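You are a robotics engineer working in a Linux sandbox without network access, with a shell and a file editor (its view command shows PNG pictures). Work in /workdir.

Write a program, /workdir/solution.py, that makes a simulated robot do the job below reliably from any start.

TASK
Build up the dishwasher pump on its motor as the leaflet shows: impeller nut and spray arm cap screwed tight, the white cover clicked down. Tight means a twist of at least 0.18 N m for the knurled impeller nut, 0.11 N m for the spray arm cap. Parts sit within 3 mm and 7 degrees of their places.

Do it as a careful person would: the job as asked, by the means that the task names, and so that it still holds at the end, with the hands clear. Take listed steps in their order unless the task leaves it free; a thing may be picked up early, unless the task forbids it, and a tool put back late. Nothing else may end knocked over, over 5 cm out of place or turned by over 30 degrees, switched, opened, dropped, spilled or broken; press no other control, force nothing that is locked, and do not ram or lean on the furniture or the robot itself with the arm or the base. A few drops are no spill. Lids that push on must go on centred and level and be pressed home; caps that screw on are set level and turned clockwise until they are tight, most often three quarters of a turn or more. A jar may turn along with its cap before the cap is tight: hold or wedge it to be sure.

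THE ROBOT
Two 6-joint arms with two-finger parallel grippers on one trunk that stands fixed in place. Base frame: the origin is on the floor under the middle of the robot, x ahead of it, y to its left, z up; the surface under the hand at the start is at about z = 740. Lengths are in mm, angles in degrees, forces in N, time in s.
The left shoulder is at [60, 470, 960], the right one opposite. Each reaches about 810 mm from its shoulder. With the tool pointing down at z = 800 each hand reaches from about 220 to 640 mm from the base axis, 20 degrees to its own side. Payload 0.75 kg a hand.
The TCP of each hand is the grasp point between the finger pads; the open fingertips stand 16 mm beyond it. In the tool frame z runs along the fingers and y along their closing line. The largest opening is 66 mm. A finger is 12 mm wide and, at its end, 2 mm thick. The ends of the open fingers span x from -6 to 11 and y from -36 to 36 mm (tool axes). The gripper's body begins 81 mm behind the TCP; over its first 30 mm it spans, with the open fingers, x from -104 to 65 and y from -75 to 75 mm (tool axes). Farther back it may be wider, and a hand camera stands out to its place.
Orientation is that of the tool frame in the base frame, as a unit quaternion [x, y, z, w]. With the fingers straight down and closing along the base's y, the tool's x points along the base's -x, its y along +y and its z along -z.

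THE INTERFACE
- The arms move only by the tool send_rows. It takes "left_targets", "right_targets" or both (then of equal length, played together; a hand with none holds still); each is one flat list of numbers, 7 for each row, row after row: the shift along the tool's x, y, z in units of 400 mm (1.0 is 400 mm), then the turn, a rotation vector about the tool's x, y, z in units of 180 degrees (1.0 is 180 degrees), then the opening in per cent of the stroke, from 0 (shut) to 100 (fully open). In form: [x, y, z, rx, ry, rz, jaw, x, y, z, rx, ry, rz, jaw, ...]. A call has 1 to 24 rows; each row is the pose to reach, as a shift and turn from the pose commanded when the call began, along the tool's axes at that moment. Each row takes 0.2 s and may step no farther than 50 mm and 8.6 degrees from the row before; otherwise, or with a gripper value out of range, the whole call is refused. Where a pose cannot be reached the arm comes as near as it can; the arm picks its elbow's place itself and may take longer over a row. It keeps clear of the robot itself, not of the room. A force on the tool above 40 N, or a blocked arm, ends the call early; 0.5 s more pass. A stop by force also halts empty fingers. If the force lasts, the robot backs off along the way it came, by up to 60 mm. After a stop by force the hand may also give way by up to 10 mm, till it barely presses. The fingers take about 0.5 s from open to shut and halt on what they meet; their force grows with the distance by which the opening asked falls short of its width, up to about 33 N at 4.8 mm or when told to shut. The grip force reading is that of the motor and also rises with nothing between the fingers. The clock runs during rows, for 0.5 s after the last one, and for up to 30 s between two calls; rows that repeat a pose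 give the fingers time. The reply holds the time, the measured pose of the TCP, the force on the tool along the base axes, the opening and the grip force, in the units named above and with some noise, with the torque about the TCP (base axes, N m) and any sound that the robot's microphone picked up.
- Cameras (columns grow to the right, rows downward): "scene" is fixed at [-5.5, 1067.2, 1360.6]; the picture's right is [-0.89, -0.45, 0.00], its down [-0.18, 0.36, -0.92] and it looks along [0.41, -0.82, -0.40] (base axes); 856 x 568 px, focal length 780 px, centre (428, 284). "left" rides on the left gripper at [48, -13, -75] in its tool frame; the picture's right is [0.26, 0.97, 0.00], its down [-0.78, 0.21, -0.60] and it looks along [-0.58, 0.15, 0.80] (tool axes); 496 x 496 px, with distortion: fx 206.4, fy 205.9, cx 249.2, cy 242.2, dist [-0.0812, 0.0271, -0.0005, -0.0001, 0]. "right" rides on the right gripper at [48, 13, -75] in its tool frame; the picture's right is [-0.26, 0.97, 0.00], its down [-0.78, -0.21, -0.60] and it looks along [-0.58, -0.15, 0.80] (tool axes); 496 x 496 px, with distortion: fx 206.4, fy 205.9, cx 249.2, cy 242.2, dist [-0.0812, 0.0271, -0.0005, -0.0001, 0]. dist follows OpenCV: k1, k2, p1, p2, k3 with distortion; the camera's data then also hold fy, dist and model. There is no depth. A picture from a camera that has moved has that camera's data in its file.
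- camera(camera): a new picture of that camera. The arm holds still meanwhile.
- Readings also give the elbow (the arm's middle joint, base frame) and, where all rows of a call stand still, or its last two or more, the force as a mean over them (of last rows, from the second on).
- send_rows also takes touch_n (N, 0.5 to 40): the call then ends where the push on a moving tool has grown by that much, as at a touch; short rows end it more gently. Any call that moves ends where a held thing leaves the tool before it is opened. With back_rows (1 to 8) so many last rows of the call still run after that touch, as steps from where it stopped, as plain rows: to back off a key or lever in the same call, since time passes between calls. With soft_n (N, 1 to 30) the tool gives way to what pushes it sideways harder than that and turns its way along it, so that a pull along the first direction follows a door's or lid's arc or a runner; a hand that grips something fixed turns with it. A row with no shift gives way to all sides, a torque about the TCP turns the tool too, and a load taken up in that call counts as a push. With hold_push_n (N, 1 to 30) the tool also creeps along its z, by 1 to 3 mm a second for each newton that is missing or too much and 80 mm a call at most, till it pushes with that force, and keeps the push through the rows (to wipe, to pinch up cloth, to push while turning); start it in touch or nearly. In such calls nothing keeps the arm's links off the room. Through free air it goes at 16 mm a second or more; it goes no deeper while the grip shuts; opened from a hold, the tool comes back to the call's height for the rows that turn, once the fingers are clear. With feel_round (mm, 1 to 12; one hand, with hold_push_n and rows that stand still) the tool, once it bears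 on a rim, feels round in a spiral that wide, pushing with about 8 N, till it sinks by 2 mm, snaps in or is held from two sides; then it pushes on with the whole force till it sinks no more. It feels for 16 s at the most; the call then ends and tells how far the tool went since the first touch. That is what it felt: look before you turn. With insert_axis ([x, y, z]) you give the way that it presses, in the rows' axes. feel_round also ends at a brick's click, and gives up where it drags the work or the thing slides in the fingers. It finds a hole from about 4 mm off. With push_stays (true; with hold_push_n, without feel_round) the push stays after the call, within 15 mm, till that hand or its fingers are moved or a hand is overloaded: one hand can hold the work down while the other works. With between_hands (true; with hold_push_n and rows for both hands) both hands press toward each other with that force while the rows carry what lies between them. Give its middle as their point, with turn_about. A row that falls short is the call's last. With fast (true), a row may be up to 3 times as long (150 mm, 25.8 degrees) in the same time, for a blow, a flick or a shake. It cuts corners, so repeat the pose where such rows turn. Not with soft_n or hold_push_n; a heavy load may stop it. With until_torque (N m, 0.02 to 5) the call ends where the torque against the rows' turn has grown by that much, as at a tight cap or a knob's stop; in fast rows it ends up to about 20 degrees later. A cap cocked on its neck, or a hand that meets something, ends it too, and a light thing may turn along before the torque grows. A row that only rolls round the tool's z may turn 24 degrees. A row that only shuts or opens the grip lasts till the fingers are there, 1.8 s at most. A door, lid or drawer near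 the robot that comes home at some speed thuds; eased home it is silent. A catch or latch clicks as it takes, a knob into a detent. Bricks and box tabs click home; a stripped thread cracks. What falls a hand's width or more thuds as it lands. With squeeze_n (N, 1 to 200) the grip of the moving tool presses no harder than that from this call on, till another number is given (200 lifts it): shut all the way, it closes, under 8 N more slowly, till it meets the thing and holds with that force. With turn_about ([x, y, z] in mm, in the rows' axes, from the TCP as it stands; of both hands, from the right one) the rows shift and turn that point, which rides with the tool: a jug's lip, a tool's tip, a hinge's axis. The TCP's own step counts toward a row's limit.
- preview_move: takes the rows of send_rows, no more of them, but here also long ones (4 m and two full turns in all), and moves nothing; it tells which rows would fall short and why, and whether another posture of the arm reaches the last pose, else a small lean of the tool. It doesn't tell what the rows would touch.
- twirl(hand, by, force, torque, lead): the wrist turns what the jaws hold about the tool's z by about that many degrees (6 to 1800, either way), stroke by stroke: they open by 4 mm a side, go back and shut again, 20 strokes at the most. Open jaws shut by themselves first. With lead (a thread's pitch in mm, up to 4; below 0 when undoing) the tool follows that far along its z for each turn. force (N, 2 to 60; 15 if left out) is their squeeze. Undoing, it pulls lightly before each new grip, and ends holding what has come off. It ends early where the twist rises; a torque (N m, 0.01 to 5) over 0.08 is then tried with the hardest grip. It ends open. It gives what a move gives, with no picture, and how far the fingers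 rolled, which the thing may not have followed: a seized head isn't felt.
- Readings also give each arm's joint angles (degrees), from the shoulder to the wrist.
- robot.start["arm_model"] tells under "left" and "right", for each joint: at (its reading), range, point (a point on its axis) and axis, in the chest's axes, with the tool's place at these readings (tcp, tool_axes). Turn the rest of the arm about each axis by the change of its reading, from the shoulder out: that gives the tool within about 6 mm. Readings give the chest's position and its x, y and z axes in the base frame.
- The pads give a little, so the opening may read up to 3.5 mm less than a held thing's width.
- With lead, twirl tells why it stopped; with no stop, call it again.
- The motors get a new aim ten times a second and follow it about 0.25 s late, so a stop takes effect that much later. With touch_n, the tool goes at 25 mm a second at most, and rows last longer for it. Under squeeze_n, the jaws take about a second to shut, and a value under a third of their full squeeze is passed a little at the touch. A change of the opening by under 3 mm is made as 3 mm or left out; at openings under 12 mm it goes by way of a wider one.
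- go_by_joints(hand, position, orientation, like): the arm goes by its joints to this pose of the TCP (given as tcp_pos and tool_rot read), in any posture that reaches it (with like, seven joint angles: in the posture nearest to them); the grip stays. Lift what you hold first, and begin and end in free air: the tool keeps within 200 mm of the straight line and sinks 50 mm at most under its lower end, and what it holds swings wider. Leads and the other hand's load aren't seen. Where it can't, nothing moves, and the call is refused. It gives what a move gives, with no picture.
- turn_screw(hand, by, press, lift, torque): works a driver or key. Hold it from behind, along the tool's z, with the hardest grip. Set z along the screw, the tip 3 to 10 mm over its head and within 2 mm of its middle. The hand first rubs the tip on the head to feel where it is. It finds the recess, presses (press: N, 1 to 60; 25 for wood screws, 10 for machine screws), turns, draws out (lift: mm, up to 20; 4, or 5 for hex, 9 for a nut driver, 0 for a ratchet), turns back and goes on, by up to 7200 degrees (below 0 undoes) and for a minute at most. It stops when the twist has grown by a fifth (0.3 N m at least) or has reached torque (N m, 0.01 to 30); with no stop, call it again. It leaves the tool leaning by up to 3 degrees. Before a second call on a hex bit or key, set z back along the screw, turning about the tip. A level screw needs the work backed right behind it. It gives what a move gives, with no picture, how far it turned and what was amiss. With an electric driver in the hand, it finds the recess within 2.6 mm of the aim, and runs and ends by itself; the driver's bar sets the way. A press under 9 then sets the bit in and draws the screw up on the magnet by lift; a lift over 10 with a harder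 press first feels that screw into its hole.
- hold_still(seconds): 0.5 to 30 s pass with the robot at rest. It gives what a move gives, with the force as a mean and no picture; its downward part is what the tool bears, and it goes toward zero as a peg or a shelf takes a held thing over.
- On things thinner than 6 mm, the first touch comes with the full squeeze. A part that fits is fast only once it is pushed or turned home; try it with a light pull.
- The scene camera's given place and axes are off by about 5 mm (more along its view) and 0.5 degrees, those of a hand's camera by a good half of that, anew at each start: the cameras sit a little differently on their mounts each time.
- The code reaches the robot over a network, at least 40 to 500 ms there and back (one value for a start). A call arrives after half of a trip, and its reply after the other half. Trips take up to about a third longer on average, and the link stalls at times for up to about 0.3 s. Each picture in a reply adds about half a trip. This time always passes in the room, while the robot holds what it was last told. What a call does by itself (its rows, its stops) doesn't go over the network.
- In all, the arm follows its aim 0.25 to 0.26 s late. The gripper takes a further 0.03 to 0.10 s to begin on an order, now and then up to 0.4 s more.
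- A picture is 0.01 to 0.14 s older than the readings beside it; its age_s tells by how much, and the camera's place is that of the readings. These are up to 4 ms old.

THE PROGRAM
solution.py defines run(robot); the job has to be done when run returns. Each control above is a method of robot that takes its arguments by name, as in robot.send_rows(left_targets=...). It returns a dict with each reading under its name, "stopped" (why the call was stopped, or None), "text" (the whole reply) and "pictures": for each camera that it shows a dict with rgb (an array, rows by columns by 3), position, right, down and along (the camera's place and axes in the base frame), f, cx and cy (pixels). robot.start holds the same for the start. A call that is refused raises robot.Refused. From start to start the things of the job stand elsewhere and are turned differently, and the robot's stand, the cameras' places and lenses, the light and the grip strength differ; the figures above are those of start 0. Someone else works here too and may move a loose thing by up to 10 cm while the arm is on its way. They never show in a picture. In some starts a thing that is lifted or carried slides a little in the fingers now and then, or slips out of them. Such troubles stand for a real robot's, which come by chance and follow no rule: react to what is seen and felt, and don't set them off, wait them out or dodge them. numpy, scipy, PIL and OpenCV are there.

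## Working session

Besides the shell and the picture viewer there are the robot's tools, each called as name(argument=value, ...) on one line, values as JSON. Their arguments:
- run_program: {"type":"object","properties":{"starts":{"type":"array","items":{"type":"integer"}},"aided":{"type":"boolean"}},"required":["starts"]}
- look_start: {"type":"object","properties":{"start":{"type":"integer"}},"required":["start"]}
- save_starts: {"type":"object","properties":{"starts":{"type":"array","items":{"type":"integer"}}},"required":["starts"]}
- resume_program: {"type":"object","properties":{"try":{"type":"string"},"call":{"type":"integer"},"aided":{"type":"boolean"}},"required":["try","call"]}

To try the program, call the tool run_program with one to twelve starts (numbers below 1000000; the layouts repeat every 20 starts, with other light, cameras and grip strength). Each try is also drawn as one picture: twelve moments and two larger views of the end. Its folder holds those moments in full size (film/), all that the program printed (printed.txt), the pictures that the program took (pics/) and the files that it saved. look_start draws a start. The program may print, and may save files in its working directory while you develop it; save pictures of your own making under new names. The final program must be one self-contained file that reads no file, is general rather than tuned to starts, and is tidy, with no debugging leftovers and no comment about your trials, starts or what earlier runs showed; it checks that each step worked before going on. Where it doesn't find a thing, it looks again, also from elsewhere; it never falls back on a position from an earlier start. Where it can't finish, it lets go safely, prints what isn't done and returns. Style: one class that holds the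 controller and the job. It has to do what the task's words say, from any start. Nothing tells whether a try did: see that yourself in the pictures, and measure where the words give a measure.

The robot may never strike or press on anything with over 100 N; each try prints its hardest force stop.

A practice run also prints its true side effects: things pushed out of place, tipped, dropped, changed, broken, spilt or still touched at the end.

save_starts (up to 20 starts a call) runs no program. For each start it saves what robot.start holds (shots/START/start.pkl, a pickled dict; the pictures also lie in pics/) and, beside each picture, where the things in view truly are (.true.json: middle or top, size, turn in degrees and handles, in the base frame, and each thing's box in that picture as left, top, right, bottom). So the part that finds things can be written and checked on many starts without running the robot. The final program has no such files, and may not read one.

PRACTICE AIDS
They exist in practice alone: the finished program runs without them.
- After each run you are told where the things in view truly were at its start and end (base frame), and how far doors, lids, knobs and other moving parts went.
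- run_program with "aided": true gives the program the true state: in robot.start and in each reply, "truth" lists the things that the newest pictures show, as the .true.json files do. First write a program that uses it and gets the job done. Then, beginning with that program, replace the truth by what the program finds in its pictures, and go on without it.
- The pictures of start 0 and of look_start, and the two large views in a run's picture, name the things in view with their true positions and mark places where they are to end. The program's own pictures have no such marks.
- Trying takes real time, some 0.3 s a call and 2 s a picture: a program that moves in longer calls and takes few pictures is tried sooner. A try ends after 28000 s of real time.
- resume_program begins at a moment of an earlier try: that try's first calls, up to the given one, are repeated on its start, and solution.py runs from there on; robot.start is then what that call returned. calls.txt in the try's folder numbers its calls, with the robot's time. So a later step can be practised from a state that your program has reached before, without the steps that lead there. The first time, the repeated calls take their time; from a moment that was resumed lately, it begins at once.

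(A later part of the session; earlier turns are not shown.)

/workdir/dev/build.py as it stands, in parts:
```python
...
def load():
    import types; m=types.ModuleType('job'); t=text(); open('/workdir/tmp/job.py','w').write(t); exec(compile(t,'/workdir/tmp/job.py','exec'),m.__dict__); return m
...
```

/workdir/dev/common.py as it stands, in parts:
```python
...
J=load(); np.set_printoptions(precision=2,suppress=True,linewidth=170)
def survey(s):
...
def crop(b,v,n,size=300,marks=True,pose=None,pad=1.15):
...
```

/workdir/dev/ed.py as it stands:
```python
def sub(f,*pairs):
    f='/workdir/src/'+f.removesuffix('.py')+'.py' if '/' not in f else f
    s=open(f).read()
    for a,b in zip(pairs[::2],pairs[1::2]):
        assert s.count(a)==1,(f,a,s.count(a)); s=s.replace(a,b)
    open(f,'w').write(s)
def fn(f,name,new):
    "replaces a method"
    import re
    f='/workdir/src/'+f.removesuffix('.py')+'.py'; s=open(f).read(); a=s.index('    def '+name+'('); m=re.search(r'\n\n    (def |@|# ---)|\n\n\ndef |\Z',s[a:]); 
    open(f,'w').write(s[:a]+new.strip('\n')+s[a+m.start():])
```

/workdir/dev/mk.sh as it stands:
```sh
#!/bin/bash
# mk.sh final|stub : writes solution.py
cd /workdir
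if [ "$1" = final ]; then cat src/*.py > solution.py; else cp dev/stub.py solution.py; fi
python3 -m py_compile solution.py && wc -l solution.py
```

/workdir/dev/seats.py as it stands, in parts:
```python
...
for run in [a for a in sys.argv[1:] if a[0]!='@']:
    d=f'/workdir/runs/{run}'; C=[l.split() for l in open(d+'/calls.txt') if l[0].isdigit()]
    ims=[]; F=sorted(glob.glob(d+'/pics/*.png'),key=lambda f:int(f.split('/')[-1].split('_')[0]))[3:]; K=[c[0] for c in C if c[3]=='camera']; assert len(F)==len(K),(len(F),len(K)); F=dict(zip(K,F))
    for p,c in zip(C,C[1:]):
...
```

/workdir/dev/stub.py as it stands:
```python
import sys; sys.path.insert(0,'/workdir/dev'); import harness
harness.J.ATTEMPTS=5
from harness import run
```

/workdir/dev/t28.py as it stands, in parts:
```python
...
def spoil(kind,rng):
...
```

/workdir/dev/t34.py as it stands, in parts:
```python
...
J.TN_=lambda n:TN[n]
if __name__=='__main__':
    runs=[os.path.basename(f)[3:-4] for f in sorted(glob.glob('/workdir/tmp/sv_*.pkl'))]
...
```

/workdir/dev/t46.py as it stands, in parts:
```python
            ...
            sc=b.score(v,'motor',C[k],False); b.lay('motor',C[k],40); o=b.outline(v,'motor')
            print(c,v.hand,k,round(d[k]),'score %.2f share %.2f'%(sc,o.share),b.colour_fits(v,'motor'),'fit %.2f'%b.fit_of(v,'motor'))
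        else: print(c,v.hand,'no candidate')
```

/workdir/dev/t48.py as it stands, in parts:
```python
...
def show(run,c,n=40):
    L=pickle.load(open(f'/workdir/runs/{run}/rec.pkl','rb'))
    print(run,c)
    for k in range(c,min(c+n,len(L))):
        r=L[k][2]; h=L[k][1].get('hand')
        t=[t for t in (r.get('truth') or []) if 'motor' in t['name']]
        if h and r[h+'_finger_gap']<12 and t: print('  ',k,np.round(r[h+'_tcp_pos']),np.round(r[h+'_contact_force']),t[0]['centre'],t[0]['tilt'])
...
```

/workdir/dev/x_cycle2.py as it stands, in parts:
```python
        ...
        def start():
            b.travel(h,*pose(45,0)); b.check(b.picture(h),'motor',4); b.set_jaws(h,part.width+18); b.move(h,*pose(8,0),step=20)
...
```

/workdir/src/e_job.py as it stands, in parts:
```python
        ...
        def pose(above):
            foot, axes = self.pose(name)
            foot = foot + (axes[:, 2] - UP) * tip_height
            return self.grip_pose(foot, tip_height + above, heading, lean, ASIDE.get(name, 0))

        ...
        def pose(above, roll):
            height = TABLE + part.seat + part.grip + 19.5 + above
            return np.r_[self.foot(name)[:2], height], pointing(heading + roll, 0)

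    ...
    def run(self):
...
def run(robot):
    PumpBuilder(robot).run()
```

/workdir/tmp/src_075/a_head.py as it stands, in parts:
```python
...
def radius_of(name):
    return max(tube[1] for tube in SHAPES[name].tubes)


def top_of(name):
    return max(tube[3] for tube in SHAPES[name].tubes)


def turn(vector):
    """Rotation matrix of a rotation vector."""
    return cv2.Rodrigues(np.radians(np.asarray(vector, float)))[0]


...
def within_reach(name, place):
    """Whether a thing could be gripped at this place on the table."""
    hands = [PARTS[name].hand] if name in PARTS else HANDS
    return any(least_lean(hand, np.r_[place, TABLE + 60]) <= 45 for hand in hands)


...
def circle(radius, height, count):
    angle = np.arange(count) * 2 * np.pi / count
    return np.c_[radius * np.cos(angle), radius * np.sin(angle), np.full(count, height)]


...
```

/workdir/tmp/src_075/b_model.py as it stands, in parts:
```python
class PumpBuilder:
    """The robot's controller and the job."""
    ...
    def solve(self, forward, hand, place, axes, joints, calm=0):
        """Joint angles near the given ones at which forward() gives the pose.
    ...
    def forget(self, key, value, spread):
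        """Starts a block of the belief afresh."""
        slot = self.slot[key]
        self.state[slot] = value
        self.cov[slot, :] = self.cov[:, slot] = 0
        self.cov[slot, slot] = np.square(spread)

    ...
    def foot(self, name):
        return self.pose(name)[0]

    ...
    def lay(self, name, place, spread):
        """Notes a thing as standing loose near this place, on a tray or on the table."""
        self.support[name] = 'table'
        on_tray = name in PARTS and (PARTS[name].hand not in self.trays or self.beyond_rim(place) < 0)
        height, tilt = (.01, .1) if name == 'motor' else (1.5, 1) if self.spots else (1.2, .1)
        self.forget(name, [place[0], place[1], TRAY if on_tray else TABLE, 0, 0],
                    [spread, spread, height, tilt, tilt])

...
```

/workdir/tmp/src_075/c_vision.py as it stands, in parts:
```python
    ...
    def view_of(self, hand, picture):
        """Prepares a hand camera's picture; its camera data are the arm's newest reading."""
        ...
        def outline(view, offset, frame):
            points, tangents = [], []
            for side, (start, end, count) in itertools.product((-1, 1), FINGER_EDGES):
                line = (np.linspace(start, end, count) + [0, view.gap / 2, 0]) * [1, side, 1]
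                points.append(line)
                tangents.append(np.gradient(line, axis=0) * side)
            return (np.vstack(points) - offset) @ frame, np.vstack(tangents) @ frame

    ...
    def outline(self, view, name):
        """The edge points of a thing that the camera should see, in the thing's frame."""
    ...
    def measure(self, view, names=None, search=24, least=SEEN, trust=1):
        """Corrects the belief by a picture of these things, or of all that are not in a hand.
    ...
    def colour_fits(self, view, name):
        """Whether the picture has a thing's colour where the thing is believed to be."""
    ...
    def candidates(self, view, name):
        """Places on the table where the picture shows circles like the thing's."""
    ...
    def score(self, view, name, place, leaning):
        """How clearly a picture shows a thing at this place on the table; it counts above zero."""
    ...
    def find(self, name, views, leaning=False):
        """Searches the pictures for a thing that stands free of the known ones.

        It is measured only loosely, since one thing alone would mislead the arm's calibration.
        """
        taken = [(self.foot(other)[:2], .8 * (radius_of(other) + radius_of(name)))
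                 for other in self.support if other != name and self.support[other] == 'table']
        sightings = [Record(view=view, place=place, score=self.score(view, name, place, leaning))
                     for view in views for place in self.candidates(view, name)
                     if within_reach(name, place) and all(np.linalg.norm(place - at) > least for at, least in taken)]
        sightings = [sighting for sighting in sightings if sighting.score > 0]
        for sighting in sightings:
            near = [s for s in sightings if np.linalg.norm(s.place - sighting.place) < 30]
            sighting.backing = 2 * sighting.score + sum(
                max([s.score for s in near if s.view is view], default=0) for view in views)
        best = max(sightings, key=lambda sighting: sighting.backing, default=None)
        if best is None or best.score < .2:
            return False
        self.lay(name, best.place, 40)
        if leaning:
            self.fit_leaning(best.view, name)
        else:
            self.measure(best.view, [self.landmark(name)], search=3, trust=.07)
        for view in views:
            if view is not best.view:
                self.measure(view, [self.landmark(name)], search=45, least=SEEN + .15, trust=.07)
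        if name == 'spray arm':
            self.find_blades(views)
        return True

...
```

View /workdir/tmp/s.png

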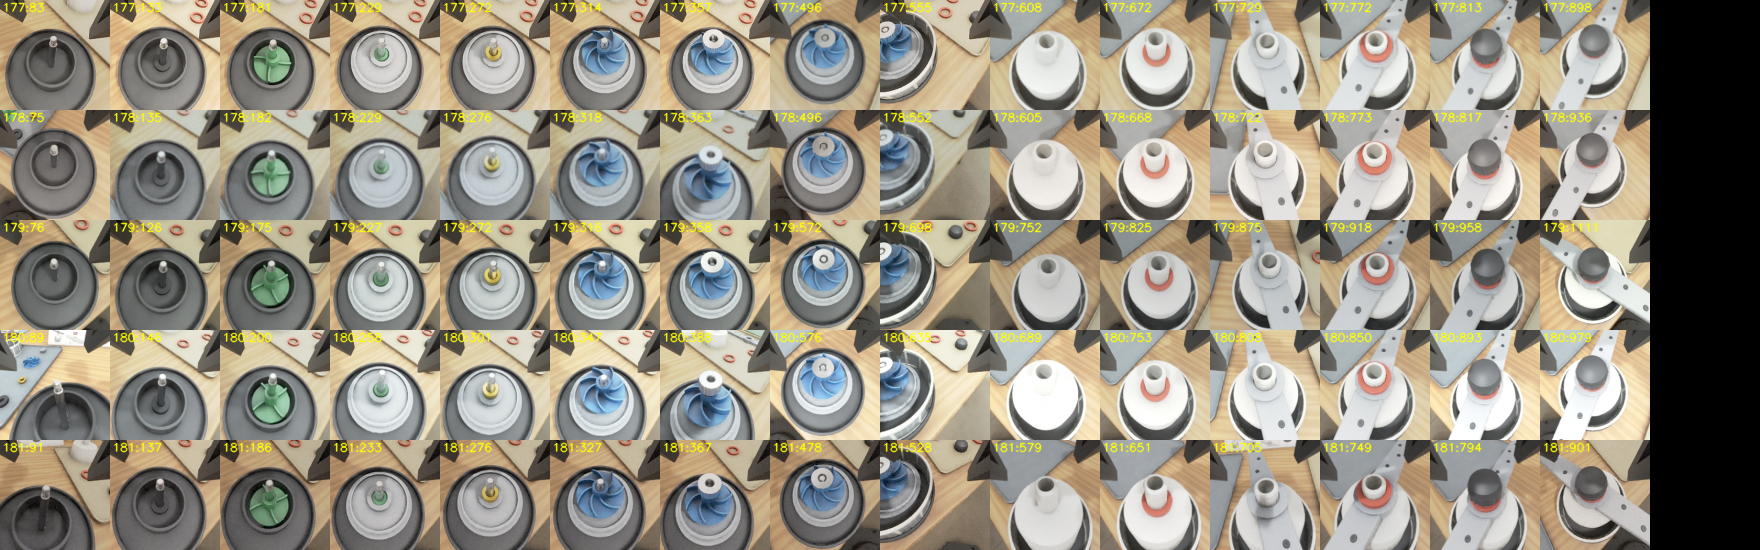

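```bash
cd /workdir/dev; cat > pics.py <<'EOF'
"pics.py RUN:call ... : pictures of unaided runs"
import sys,glob,cv2,numpy as np
def files(run):
    d=f'/workdir/runs/{run}'; C=[l.split() for l in open(d+'/calls.txt') if l[0].isdigit()]
    F=sorted(glob.glob(d+'/pics/*.png'),key=lambda f:int(f.split('/')[-1].split('_')[0]))[3:]; return dict(zip([int(c[0]) for c in C if c[3]=='camera'],F))
if __name__=='__main__':
    ims=[]
    for a in sys.argv[1:]:
        if '_' in a: run=a; F=files(run); continue
        im=cv2.resize(cv2.imread(F[int(a)])[::-1,::-1],(400,400),interpolation=cv2.INTER_AREA); cv2.putText(im,run[9:]+':'+a,(4,16),0,.55,(0,255,255),1,cv2.LINE_AA); ims.append(im)
    ims+=[np.zeros((400,400,3),np.uint8)]*(-len(ims)%4)
    cv2.imwrite('/workdir/tmp/s.png',np.vstack([np.hstack(ims[i:i+4]) for i in range(0,len(ims),4)]))
EOF
rm -f ../tmp/s.png; python3 pics.py 075_start175 5 8 532 534 536 708 710 712 075_start179 599 601 607 648 075_start170 343 355 357 360
```

```text
(no output)
```

View /workdir/tmp/s.png

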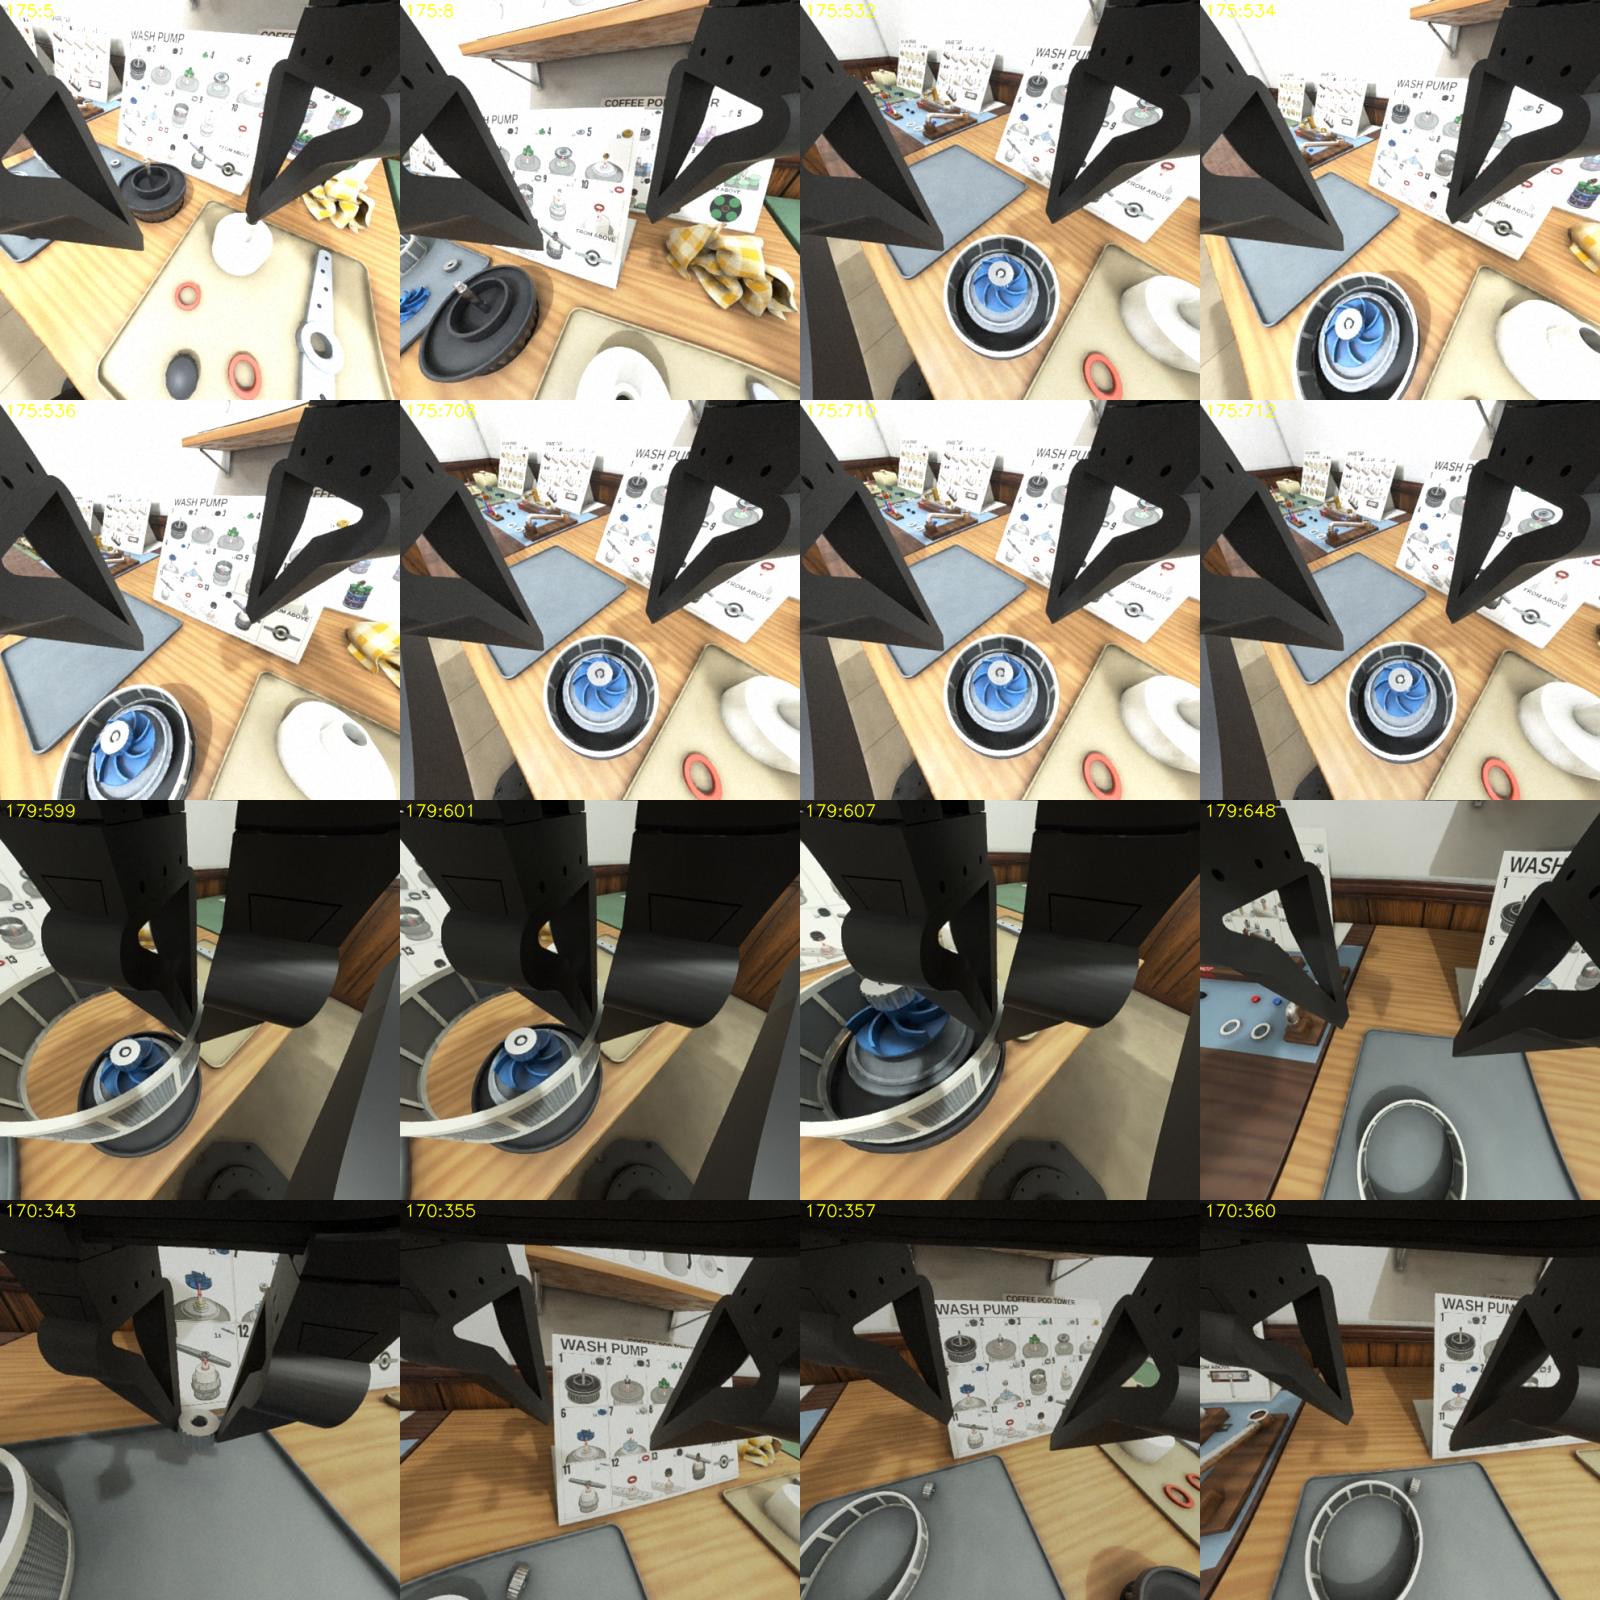

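save_starts(starts=[175,170])

```text
shots/175: start.pkl, pics/000_scene.true.json, pics/000_right.true.json, pics/000_left.true.json
shots/170: start.pkl, pics/000_scene.true.json, pics/000_right.true.json, pics/000_left.true.json
```

```bash
cd /workdir; cat runs/075_start175/pics/006_right.json; cat dev/build.py; cat dev/t32.py | head -40
```

```text
{"position": [337.7, -165.6, 1035.6], "right": [-0.5146, 0.8574, -0.0031], "down": [0.6873, 0.4147, 0.5964], "along": [0.5126, 0.3047, -0.8027], "f": 206.4, "cx": 249.2, "cy": 242.2, "fy": 205.9, "dist": [-0.0812, 0.0271, -0.0005, -0.0001, 0], "model": "radial", "age_s": 0.098}import glob
def text(): return ''.join(open(f).read() for f in sorted(glob.glob('/workdir/src/*.py')))
def load():
    import types; m=types.ModuleType('job'); t=text(); open('/workdir/tmp/job.py','w').write(t); exec(compile(t,'/workdir/tmp/job.py','exec'),m.__dict__); return m
TN={'motor':'dishwasher pump motor','seal':'shaft seal','green impeller':'green drain impeller','plate':'pump plate','washer':'brass washer','blue impeller':'blue wash impeller','nut':'knurled impeller nut','filter':'mesh filter','cover':'pump cover','lower ring':'red bearing ring','upper ring':'red bearing ring','spray arm':'spray arm','cap':'spray arm cap'}
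"how well the survey calibrates the arms: height and tilt of the tool at working poses, against the true fit"
from t28 import *
import multiprocessing as mp
TF=pickle.load(open('/workdir/tmp/truefit.pkl','rb'))
def one(a):
    run,kind=a
    L=pickle.load(open(f'/workdir/tmp/sv_{run}.pkl','rb')); f=spoil(kind,np.random.default_rng(0))
    for c,k,r in L:
        for p in (r.get('pictures') or {}).values(): p['rgb']=f(p['rgb'])
    pics=[(L[i-1][2],r) for i,(c,k,r) in enumerate(L) if c=='camera']; V=[]
    class B(J.PumpBuilder):
        def station(s,*a): pass
        def picture(s,h): s.reply,r=pics.pop(0); V.append(s.view_of(h,r['pictures'][h])); return V[-1]
        def find_tray(s,v): return np.array([450,0]),np.eye(2)*.01
    b=B(types.SimpleNamespace(start=L[0][2])); b.survey(); out=[]
    for h in J.HANDS:
        E=[];Z=[]
        for p in ([450,250*J.SIDE[h],770],[380,0,860]):
            p=np.array(p,float); q=b.solve(b.chain,h,p,J.pointing(J.bearing(h,p),10),[v for v in V if v.hand==h][0].joints)
            def g(st):
                st=st.copy(); st[b.slot[h][11:]]=0; P,R=b.tool(h,q,st); return np.r_[P[2],np.degrees((R@b.chain(h,q)[1].T)[2,:2])]
            e=g(b.state)-g(TF[run]); Jm=np.array([(g(b.state+.01*np.eye(len(b.state))[i])-g(b.state))*100 for i in b.slot[h]]).T
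            sd=np.sqrt(np.diag(Jm@b.cov[np.ix_(b.slot[h],b.slot[h])]@Jm.T)); E.append(e); Z.append(sd)
        keep=b.state.copy(),b.cov.copy(); fs=[]
        for v in V:
            if v.hand==h: fs+=[x for n,x in b.measure(v,[n for n in b.support if n=='motor' or J.PARTS[n].hand==h]).items()]
        b.state,b.cov=keep
        out.append((run,h,np.array(E),np.array(Z),sum(x<.28 for x in fs),[n for n in J.SHAPES if n not in b.support and (n=='motor' or J.PARTS[n].hand==h)]))
    return out
def batch(kind='none',verbose=True):
    with mp.Pool(2) as p: R=sum(p.map(one,[(r,kind) for r in TF],1),[])
    E=np.array([r[2] for r in R]); Z=np.array([r[3] for r in R])
    print(kind,'rms',np.sqrt((E**2).mean((0,1))),'max',np.abs(E).max((0,1)),'sd',Z.mean((0,1)),'rms n',np.sqrt(((E/Z)**2).mean((0,1))),'max n',np.abs(E/Z).max((0,1)),'bad',sum(r[4] for r in R))
    for r in R:
        if verbose and (np.abs(r[2]/r[3]).max()>4 or r[4] or r[5]): print('  ',r[0],r[1][0],r[2].ravel().round(1),'n %.1f'%np.abs(r[2]/r[3]).max(),r[4],r[5])
    sys.stdout.flush()
if __name__=='__main__':
    for k in sys.argv[1:]: batch(k)
```

```bash
cd /workdir/dev; cat > una.py <<'EOF'
"offline replay of the survey and later pictures of an unaided run"
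from common import *; from pics import files; import json
def pic(f):
    p=json.load(open(f[:-4]+'.json')); p['rgb']=cv2.imread(f)[...,::-1].copy(); return p
def replay(run):
    S=pickle.load(open(f'/workdir/shots/{run.split("start")[1]}/start.pkl','rb')); F=files(run); V={}; order=sorted(F)
    class B(J.PumpBuilder):
        def station(s,*a): pass
        def take_turn(s,h): pass
        def joints(s,hand,place,axes):
            q=J.PumpBuilder.joints(s,hand,place,axes)
            for _ in range(3): q=s.solve(s.chain,hand,place,axes,q)
            return q
        def at(s,c): h=F[c][:-4].split('_')[-1]; V[c]=s.view_of(h,pic(F[c])); V[c].call=c; return V[c]
        def picture(s,h): return s.at(order.pop(0))
    b=B(types.SimpleNamespace(start=S)); b.survey(); return b,V,F
EOF
cat > t49.py <<'EOF'
from una import *
b,V,F=replay('075_start175'); print({n:b.foot(n).round() for n in b.support}); print(b.arms['right'].gains)
true=np.array([478,-163]); b.support.pop('cover',None); ims=[]
for c in [5,8,12,15,532,534,536,538,541,545,548,550,554,557,560,708,710,712,716]:
    v=b.at(c); C=b.candidates(v,'cover'); d=np.linalg.norm(C-true,axis=1); k=int(np.argmin(d))
    keep=b.state.copy(),b.cov.copy()
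    sc=b.score(v,'cover',C[k],False); b.lay('cover',C[k] if d[k]<25 else true,10); o=b.outline(v,'cover'); col=b.colour_fits(v,'cover')
    f=b.measure(v,['cover'],least=.15).get('cover',0)
    print(c,'rank',k,'d',round(d[k]),'score %.2f share %.2f'%(sc,o.share),col,'fit %.2f'%f,b.foot('cover').round())
    if o.share>.3: ims.append(np.vstack([crop(b,v,'cover',200),crop(b,v,'cover',200,False)]))
    b.state,b.cov=keep; b.support.pop('cover')
cv2.imwrite('/workdir/tmp/s.png',np.hstack(ims[:9])[...,::-1])
EOF
rm -f ../tmp/s.png; OMP_NUM_THREADS=1 python3 t49.py
```

```text
{'lower ring': array([ 329., -235.,  745.]), 'upper ring': array([ 368., -126.,  745.]), 'motor': array([497.,  45., 740.]), 'spray arm': array([ 407., -309.,  744.]), 'cap': array([ 295., -170.,  743.]), 'blue impeller': array([452., 223., 744.]), 'green impeller': array([310., 288., 745.]), 'washer': array([368., 192., 744.]), 'filter': array([482., 373., 744.]), 'plate': array([331., 409., 744.]), 'seal': array([297., 192., 744.]), 'nut': array([532., 223., 744.])}
[1.04 1.   0.96]
5 rank 0 d 3 score 0.16 share 0.77 True fit 0.50 [ 480. -161.  744.]
8 rank 11 d 136 score -0.28 share 0.32 True fit 0.80 [ 480. -161.  745.]
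12 rank 11 d 168 score -0.12 share 0.33 True fit 0.53 [ 480. -160.  744.]
15 rank 5 d 226 score -0.28 share 0.06 False fit 0.00 [ 478. -163.  744.]
532 rank 1 d 4 score 0.24 share 0.51 True fit 0.76 [ 481. -161.  744.]
534 rank 3 d 4 score 0.13 share 0.65 True fit 0.49 [ 481. -161.  744.]
536 rank 0 d 4 score 0.17 share 0.82 True fit 0.50 [ 481. -161.  744.]
538 rank 0 d 3 score 0.19 share 0.75 True fit 0.55 [ 480. -161.  744.]
541 rank 2 d 4 score 0.15 share 0.54 True fit 0.60 [ 481. -161.  745.]
545 rank 0 d 4 score 0.14 share 1.00 True fit 0.42 [ 481. -160.  744.]
548 rank 2 d 4 score 0.11 share 0.62 True fit 0.52 [ 481. -160.  745.]
550 rank 11 d 36 score -0.20 share 0.25 True fit 0.72 [ 481. -160.  744.]
554 rank 12 d 198 score -0.08 share 0.00 False fit 0.00 [ 478. -163.  744.]
557 rank 6 d 169 score -0.07 share 0.38 True fit 0.61 [ 481. -160.  745.]
560 rank 13 d 194 score -0.27 share 0.08 False fit 0.00 [ 478. -163.  744.]
708 rank 1 d 3 score -0.14 share 0.50 True fit 0.71 [ 481. -161.  744.]
710 rank 3 d 4 score 0.23 share 0.52 True fit 0.73 [ 481. -161.  744.]
712 rank 3 d 3 score 0.23 share 0.53 True fit 0.73 [ 481. -161.  744.]
716 rank 0 d 4 score 0.11 share 1.00 True fit 0.46 [ 481. -161.  745.]
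```

View /workdir/tmp/s.png

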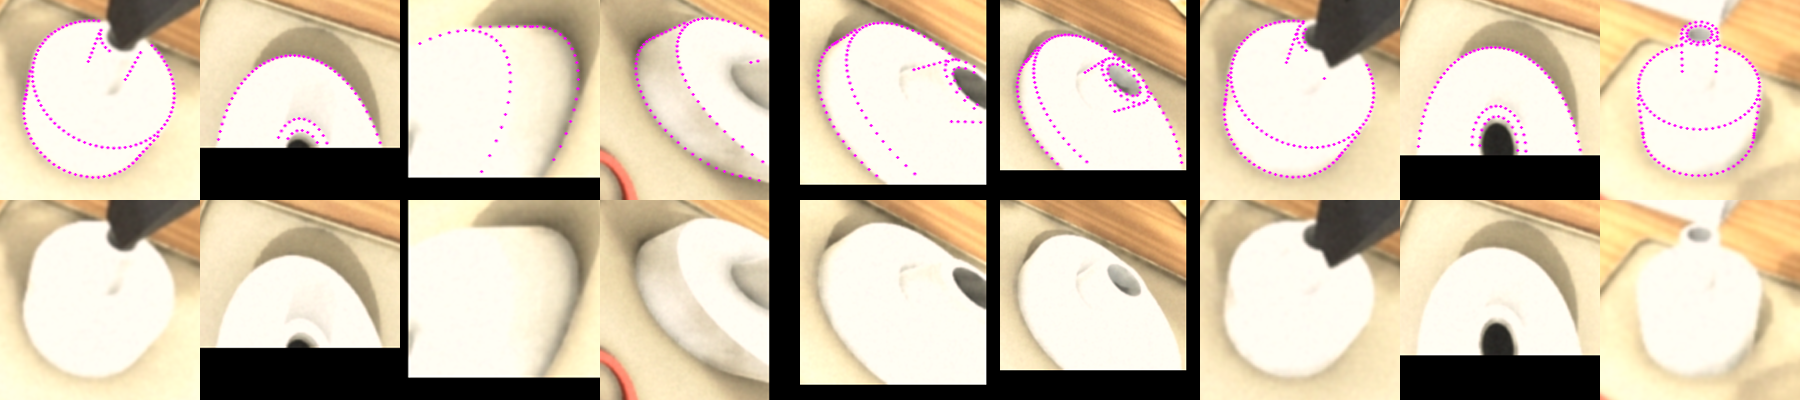

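```bash
cd /workdir/dev; ls ../tmp/sv_*.pkl | wc -l; cat t28.py | head -30; cat > t50.py <<'EOF'
"best true and false scores of the large things in recorded surveys"
from t28 import *
import multiprocessing as mp, glob
def one(a):
    f,kind=a
    L=pickle.load(open(f,'rb')); sp=spoil(kind,np.random.default_rng(0)); T={}
    for c,k,r in L:
        for p in (r.get('pictures') or {}).values(): p['rgb']=sp(p['rgb'])
        for t in r.get('truth') or []: T.setdefault(t['name'],t['centre'])
    pics=[(L[i-1][2],r) for i,(c,k,r) in enumerate(L) if c=='camera']; out={}
    class B(J.PumpBuilder):
        def station(s,*a): pass
        def picture(s,h): s.reply,r=pics.pop(0); return s.view_of(h,r['pictures'][h])
        def find_tray(s,v): return np.array([450,0]),np.eye(2)*.01
        def score(s,v,n,p,l):
            sc=super().score(v,n,p,l)
            if J.radius_of(n)>40 and TN[n] in T:
                o=out.setdefault(n,[-1,-1]); k=int(np.linalg.norm(p-T[TN[n]][:2])>35); o[k]=max(o[k],sc)
            return sc
    B(types.SimpleNamespace(start=L[0][2])).survey(); return out
if __name__=='__main__':
  for kind in sys.argv[1:]:
    with mp.Pool(2) as p: R=p.map(one,[(f,kind) for f in sorted(glob.glob('/workdir/tmp/sv_*.pkl'))],1)
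    for n in R[0]:
        A=np.array([r[n] for r in R if n in r]); print(kind,n,'true lowest',np.sort(A[:,0])[:5],'false highest',np.sort(A[:,1])[-5:])
EOF
time OMP_NUM_THREADS=1 timeout 560 python3 t50.py none
```

```text
35
"offline survey on recorded pictures under other lights"
from t25 import *
import os
def spoil(kind,rng):
    def f(rgb):
        x=rgb.astype(np.float32)
        if kind=='dark': x=x*.5+rng.normal(0,1.5,x.shape)
        if kind=='bright': x=x*1.35
        if kind=='blue': x=cv2.GaussianBlur(x,(0,0),1.1)*[.84,1,1.16]+rng.normal(0,1.5,x.shape)
        if kind=='pink': x=cv2.GaussianBlur(x,(0,0),1.1)*[1.15,.98,.95]+rng.normal(0,1.5,x.shape)
        return np.clip(x,0,255).astype(np.uint8)
    return f
def resurvey(run,kind):
    L=pickle.load(open(f'/workdir/tmp/sv_{run}.pkl','rb')); f=spoil(kind,np.random.default_rng(0))
    for c,k,r in L:
        for p in (r.get('pictures') or {}).values(): p['rgb']=f(p['rgb'])
    pics=[(L[i-1][2],r) for i,(c,k,r) in enumerate(L) if c=='camera']; T={}
    for _,r in pics:
        for t in r.get('truth') or []: T[(t['name'],tuple(np.round(np.array(t['centre'][:2])/20)))]=t
    class B(J.PumpBuilder):
        def station(s,*a): pass
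        def picture(s,h): s.reply,r=pics.pop(0); return s.view_of(h,r['pictures'][h])
    b=B(types.SimpleNamespace(start=L[0][2])); b.survey(); bad=[]
    for n in J.SHAPES:
        if n not in b.support: bad.append('-'+n); continue
        d=min([np.hypot(*(b.foot(n)[:2]-t['centre'][:2])) for t in T.values() if t['name']==TN[n]] or [999])
        if d>22: bad.append('%s@%d'%(n,d))
    return b,bad
if __name__=='__main__':
    for f in sorted(glob.glob('/workdir/tmp/sv_*.pkl')):
none motor true lowest [0.18 0.21 0.21 0.21 0.22] false highest [-0.01 -0.01 -0.01  0.02  0.02]
none cover true lowest [0.15 0.24 0.26 0.28 0.28] false highest [-0.02 -0.02 -0.02 -0.    0.  ]
none filter true lowest [0.18 0.21 0.26 0.27 0.29] false highest [-0.01 -0.01 -0.    0.01  0.02]
none plate true lowest [0.36 0.37 0.37 0.37 0.4 ] false highest [-0.01 -0.01 -0.01 -0.    0.03]
real	3m0.189s
user	5m36.631s
sys	0m9.135s
```

```bash
cd /workdir/dev; PYTHONPATH=. python3 - <<'EOF'
from ed import *
sub('c_vision','''        if best is None or best.score < .2:
            return False
''','''        if best is None or best.score < (.2 if leaning or radius_of(name) < 40 else .1):
            return False                # a small outline fits by chance more often than a large one
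''')
EOF
cat > t51.py <<'EOF'
from una import *
b,V,F=replay('075_start170'); true=np.array([618,207]); ims=[]
for n in ('nut','seal','green impeller','plate','washer','blue impeller'): b.support.pop(n,None)
def edge(v,name,place):
    r,top=J.radius_of(name),J.top_of(name); st,cov=b.state,b.cov; res=[]
    for tilt in J.circle(90,0,16)[:8,:2]:
        b.state,b.cov=st.copy(),cov.copy()
        b.forget(name,[*(np.r_[place,J.TRAY+r]-J.turn([*tilt,0])[:,2]*top/2),*tilt],[4,4,1,7,7])
        res.append((b.measure(v,[name],search=8,least=.2).get(name,0),b.state,b.cov))
    f,b.state,b.cov=max(res,key=lambda r:r[0]); return f
for c in [355,357,360,362,365,367,371,375,378,381]:
    v=b.at(c); b.measure(v,['filter']); C=b.candidates(v,'nut'); d=np.linalg.norm(C-true,axis=1); k=int(np.argmin(d)); keep=b.state.copy(),b.cov.copy(); fs=[]
    for i,p in enumerate(C):
        if i==k and d[k]<25 or not J.within_reach('nut',p): continue
        b.lay('nut',p,40); col=b.colour_fits(v,'nut'); fs.append((round(edge(v,'nut',p),2),col)); b.state,b.cov=keep[0].copy(),keep[1].copy()
    p=C[k] if d[k]<25 else true
    b.lay('nut',p,40); o=b.outline(v,'nut'); col=b.colour_fits(v,'nut'); f=edge(v,'nut',p); P,A=b.pose('nut')
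    print(c,'rank',k,'d',round(d[k]),'share %.2f'%o.share,col,'fit %.2f'%f,(P+6*A[:,2]).round(),A[:,2].round(2),'false',[(float(a),bool(c_)) for a,c_ in sorted(fs)[-3:]])
    if o.share>.3: ims.append(np.vstack([crop(b,v,'nut',200,pad=1.6),crop(b,v,'nut',200,False,pad=1.6)]))
    b.state,b.cov=keep; b.support.pop('nut')
cv2.imwrite('/workdir/tmp/s.png',np.hstack(ims[:9])[...,::-1])
EOF
rm -f ../tmp/s.png; time OMP_NUM_THREADS=1 python3 t51.py
```

```text
355 rank 0 d 10 share 1.00 False fit 0.31 [628. 206. 756.] [ 0.89 -0.44 -0.06] false [(0.25, True), (0.27, False), (0.47, False)]
357 rank 0 d 12 share 1.00 True fit 0.40 [627. 205. 756.] [ 0.46  0.89 -0.  ] false [(0.0, True), (0.23, True), (0.28, False)]
360 rank 1 d 7 share 1.00 False fit 0.48 [625. 207. 757.] [0.43 0.9  0.03] false [(0.36, False), (0.37, False), (0.5, True)]
362 rank 8 d 12 share 0.91 True fit 0.35 [632. 208. 756.] [ 0.93 -0.36 -0.05] false [(0.33, False), (0.37, False), (0.38, False)]
365 rank 11 d 23 share 1.00 True fit 0.32 [634. 213. 756.] [ 0.4   0.92 -0.03] false [(0.37, False), (0.37, False), (0.48, True)]
367 rank 12 d 101 share 0.00 False fit 0.00 [618. 207. 756.] [ 0. -1.  0.] false [(0.25, True), (0.35, False), (0.39, False)]
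371 rank 8 d 17 share 0.04 False fit 0.00 [610. 222. 756.] [ 0. -1.  0.] false [(0.54, False), (0.56, False), (0.68, False)]
375 rank 4 d 123 share 0.55 True fit 0.48 [616. 201. 757.] [0.37 0.93 0.09] false [(0.33, False), (0.35, False), (0.42, False)]
378 rank 0 d 79 share 0.00 False fit 0.00 [618. 207. 756.] [ 0. -1.  0.] false [(0.47, False), (0.49, False), (0.52, False)]
381 rank 9 d 143 share 0.00 False fit 0.00 [618. 207. 756.] [ 0. -1.  0.] false [(0.54, False), (0.55, False), (0.58, False)]
real	0m18.646s
user	0m18.778s
sys	0m0.496s
```

View /workdir/tmp/s.png

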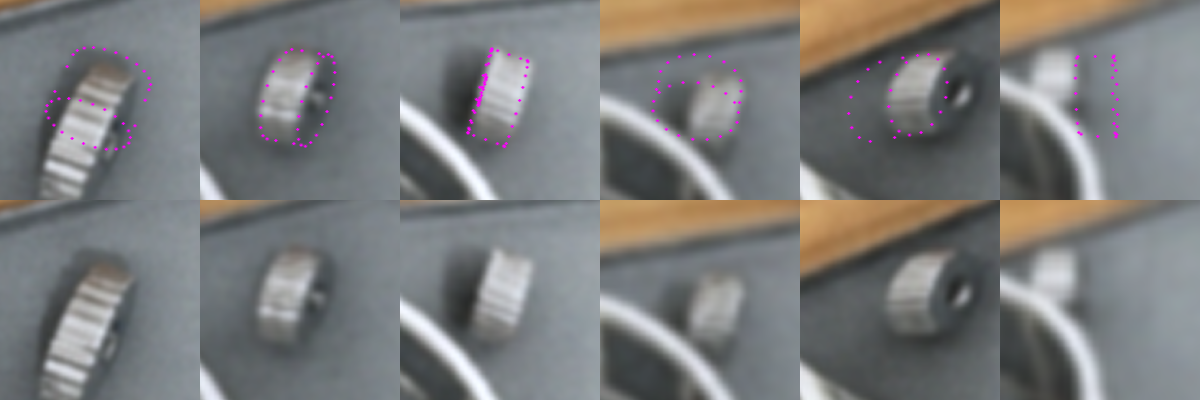

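```bash
cd /workdir; awk 'length>120' src/*.py; dev/mk.sh final; cp -r src tmp/src_076; cp solution.py dev/solution_v4.py; diff dev/solution_v3.py solution.py; cd dev; OMP_NUM_THREADS=1 python3 - <<'EOF'
from una import *
b,V,F=replay('075_start175'); print([n for n in J.SHAPES if n not in b.support], b.foot('cover').round())
EOF
```

```text
1542 solution.py
785,786c785,786
<         if best is None or best.score < .2:
<             return False
---
>         if best is None or best.score < (.2 if leaning or radius_of(name) < 40 else .1):
>             return False                # a small outline fits by chance more often than a large one
[] [ 481. -160.  745.]
```

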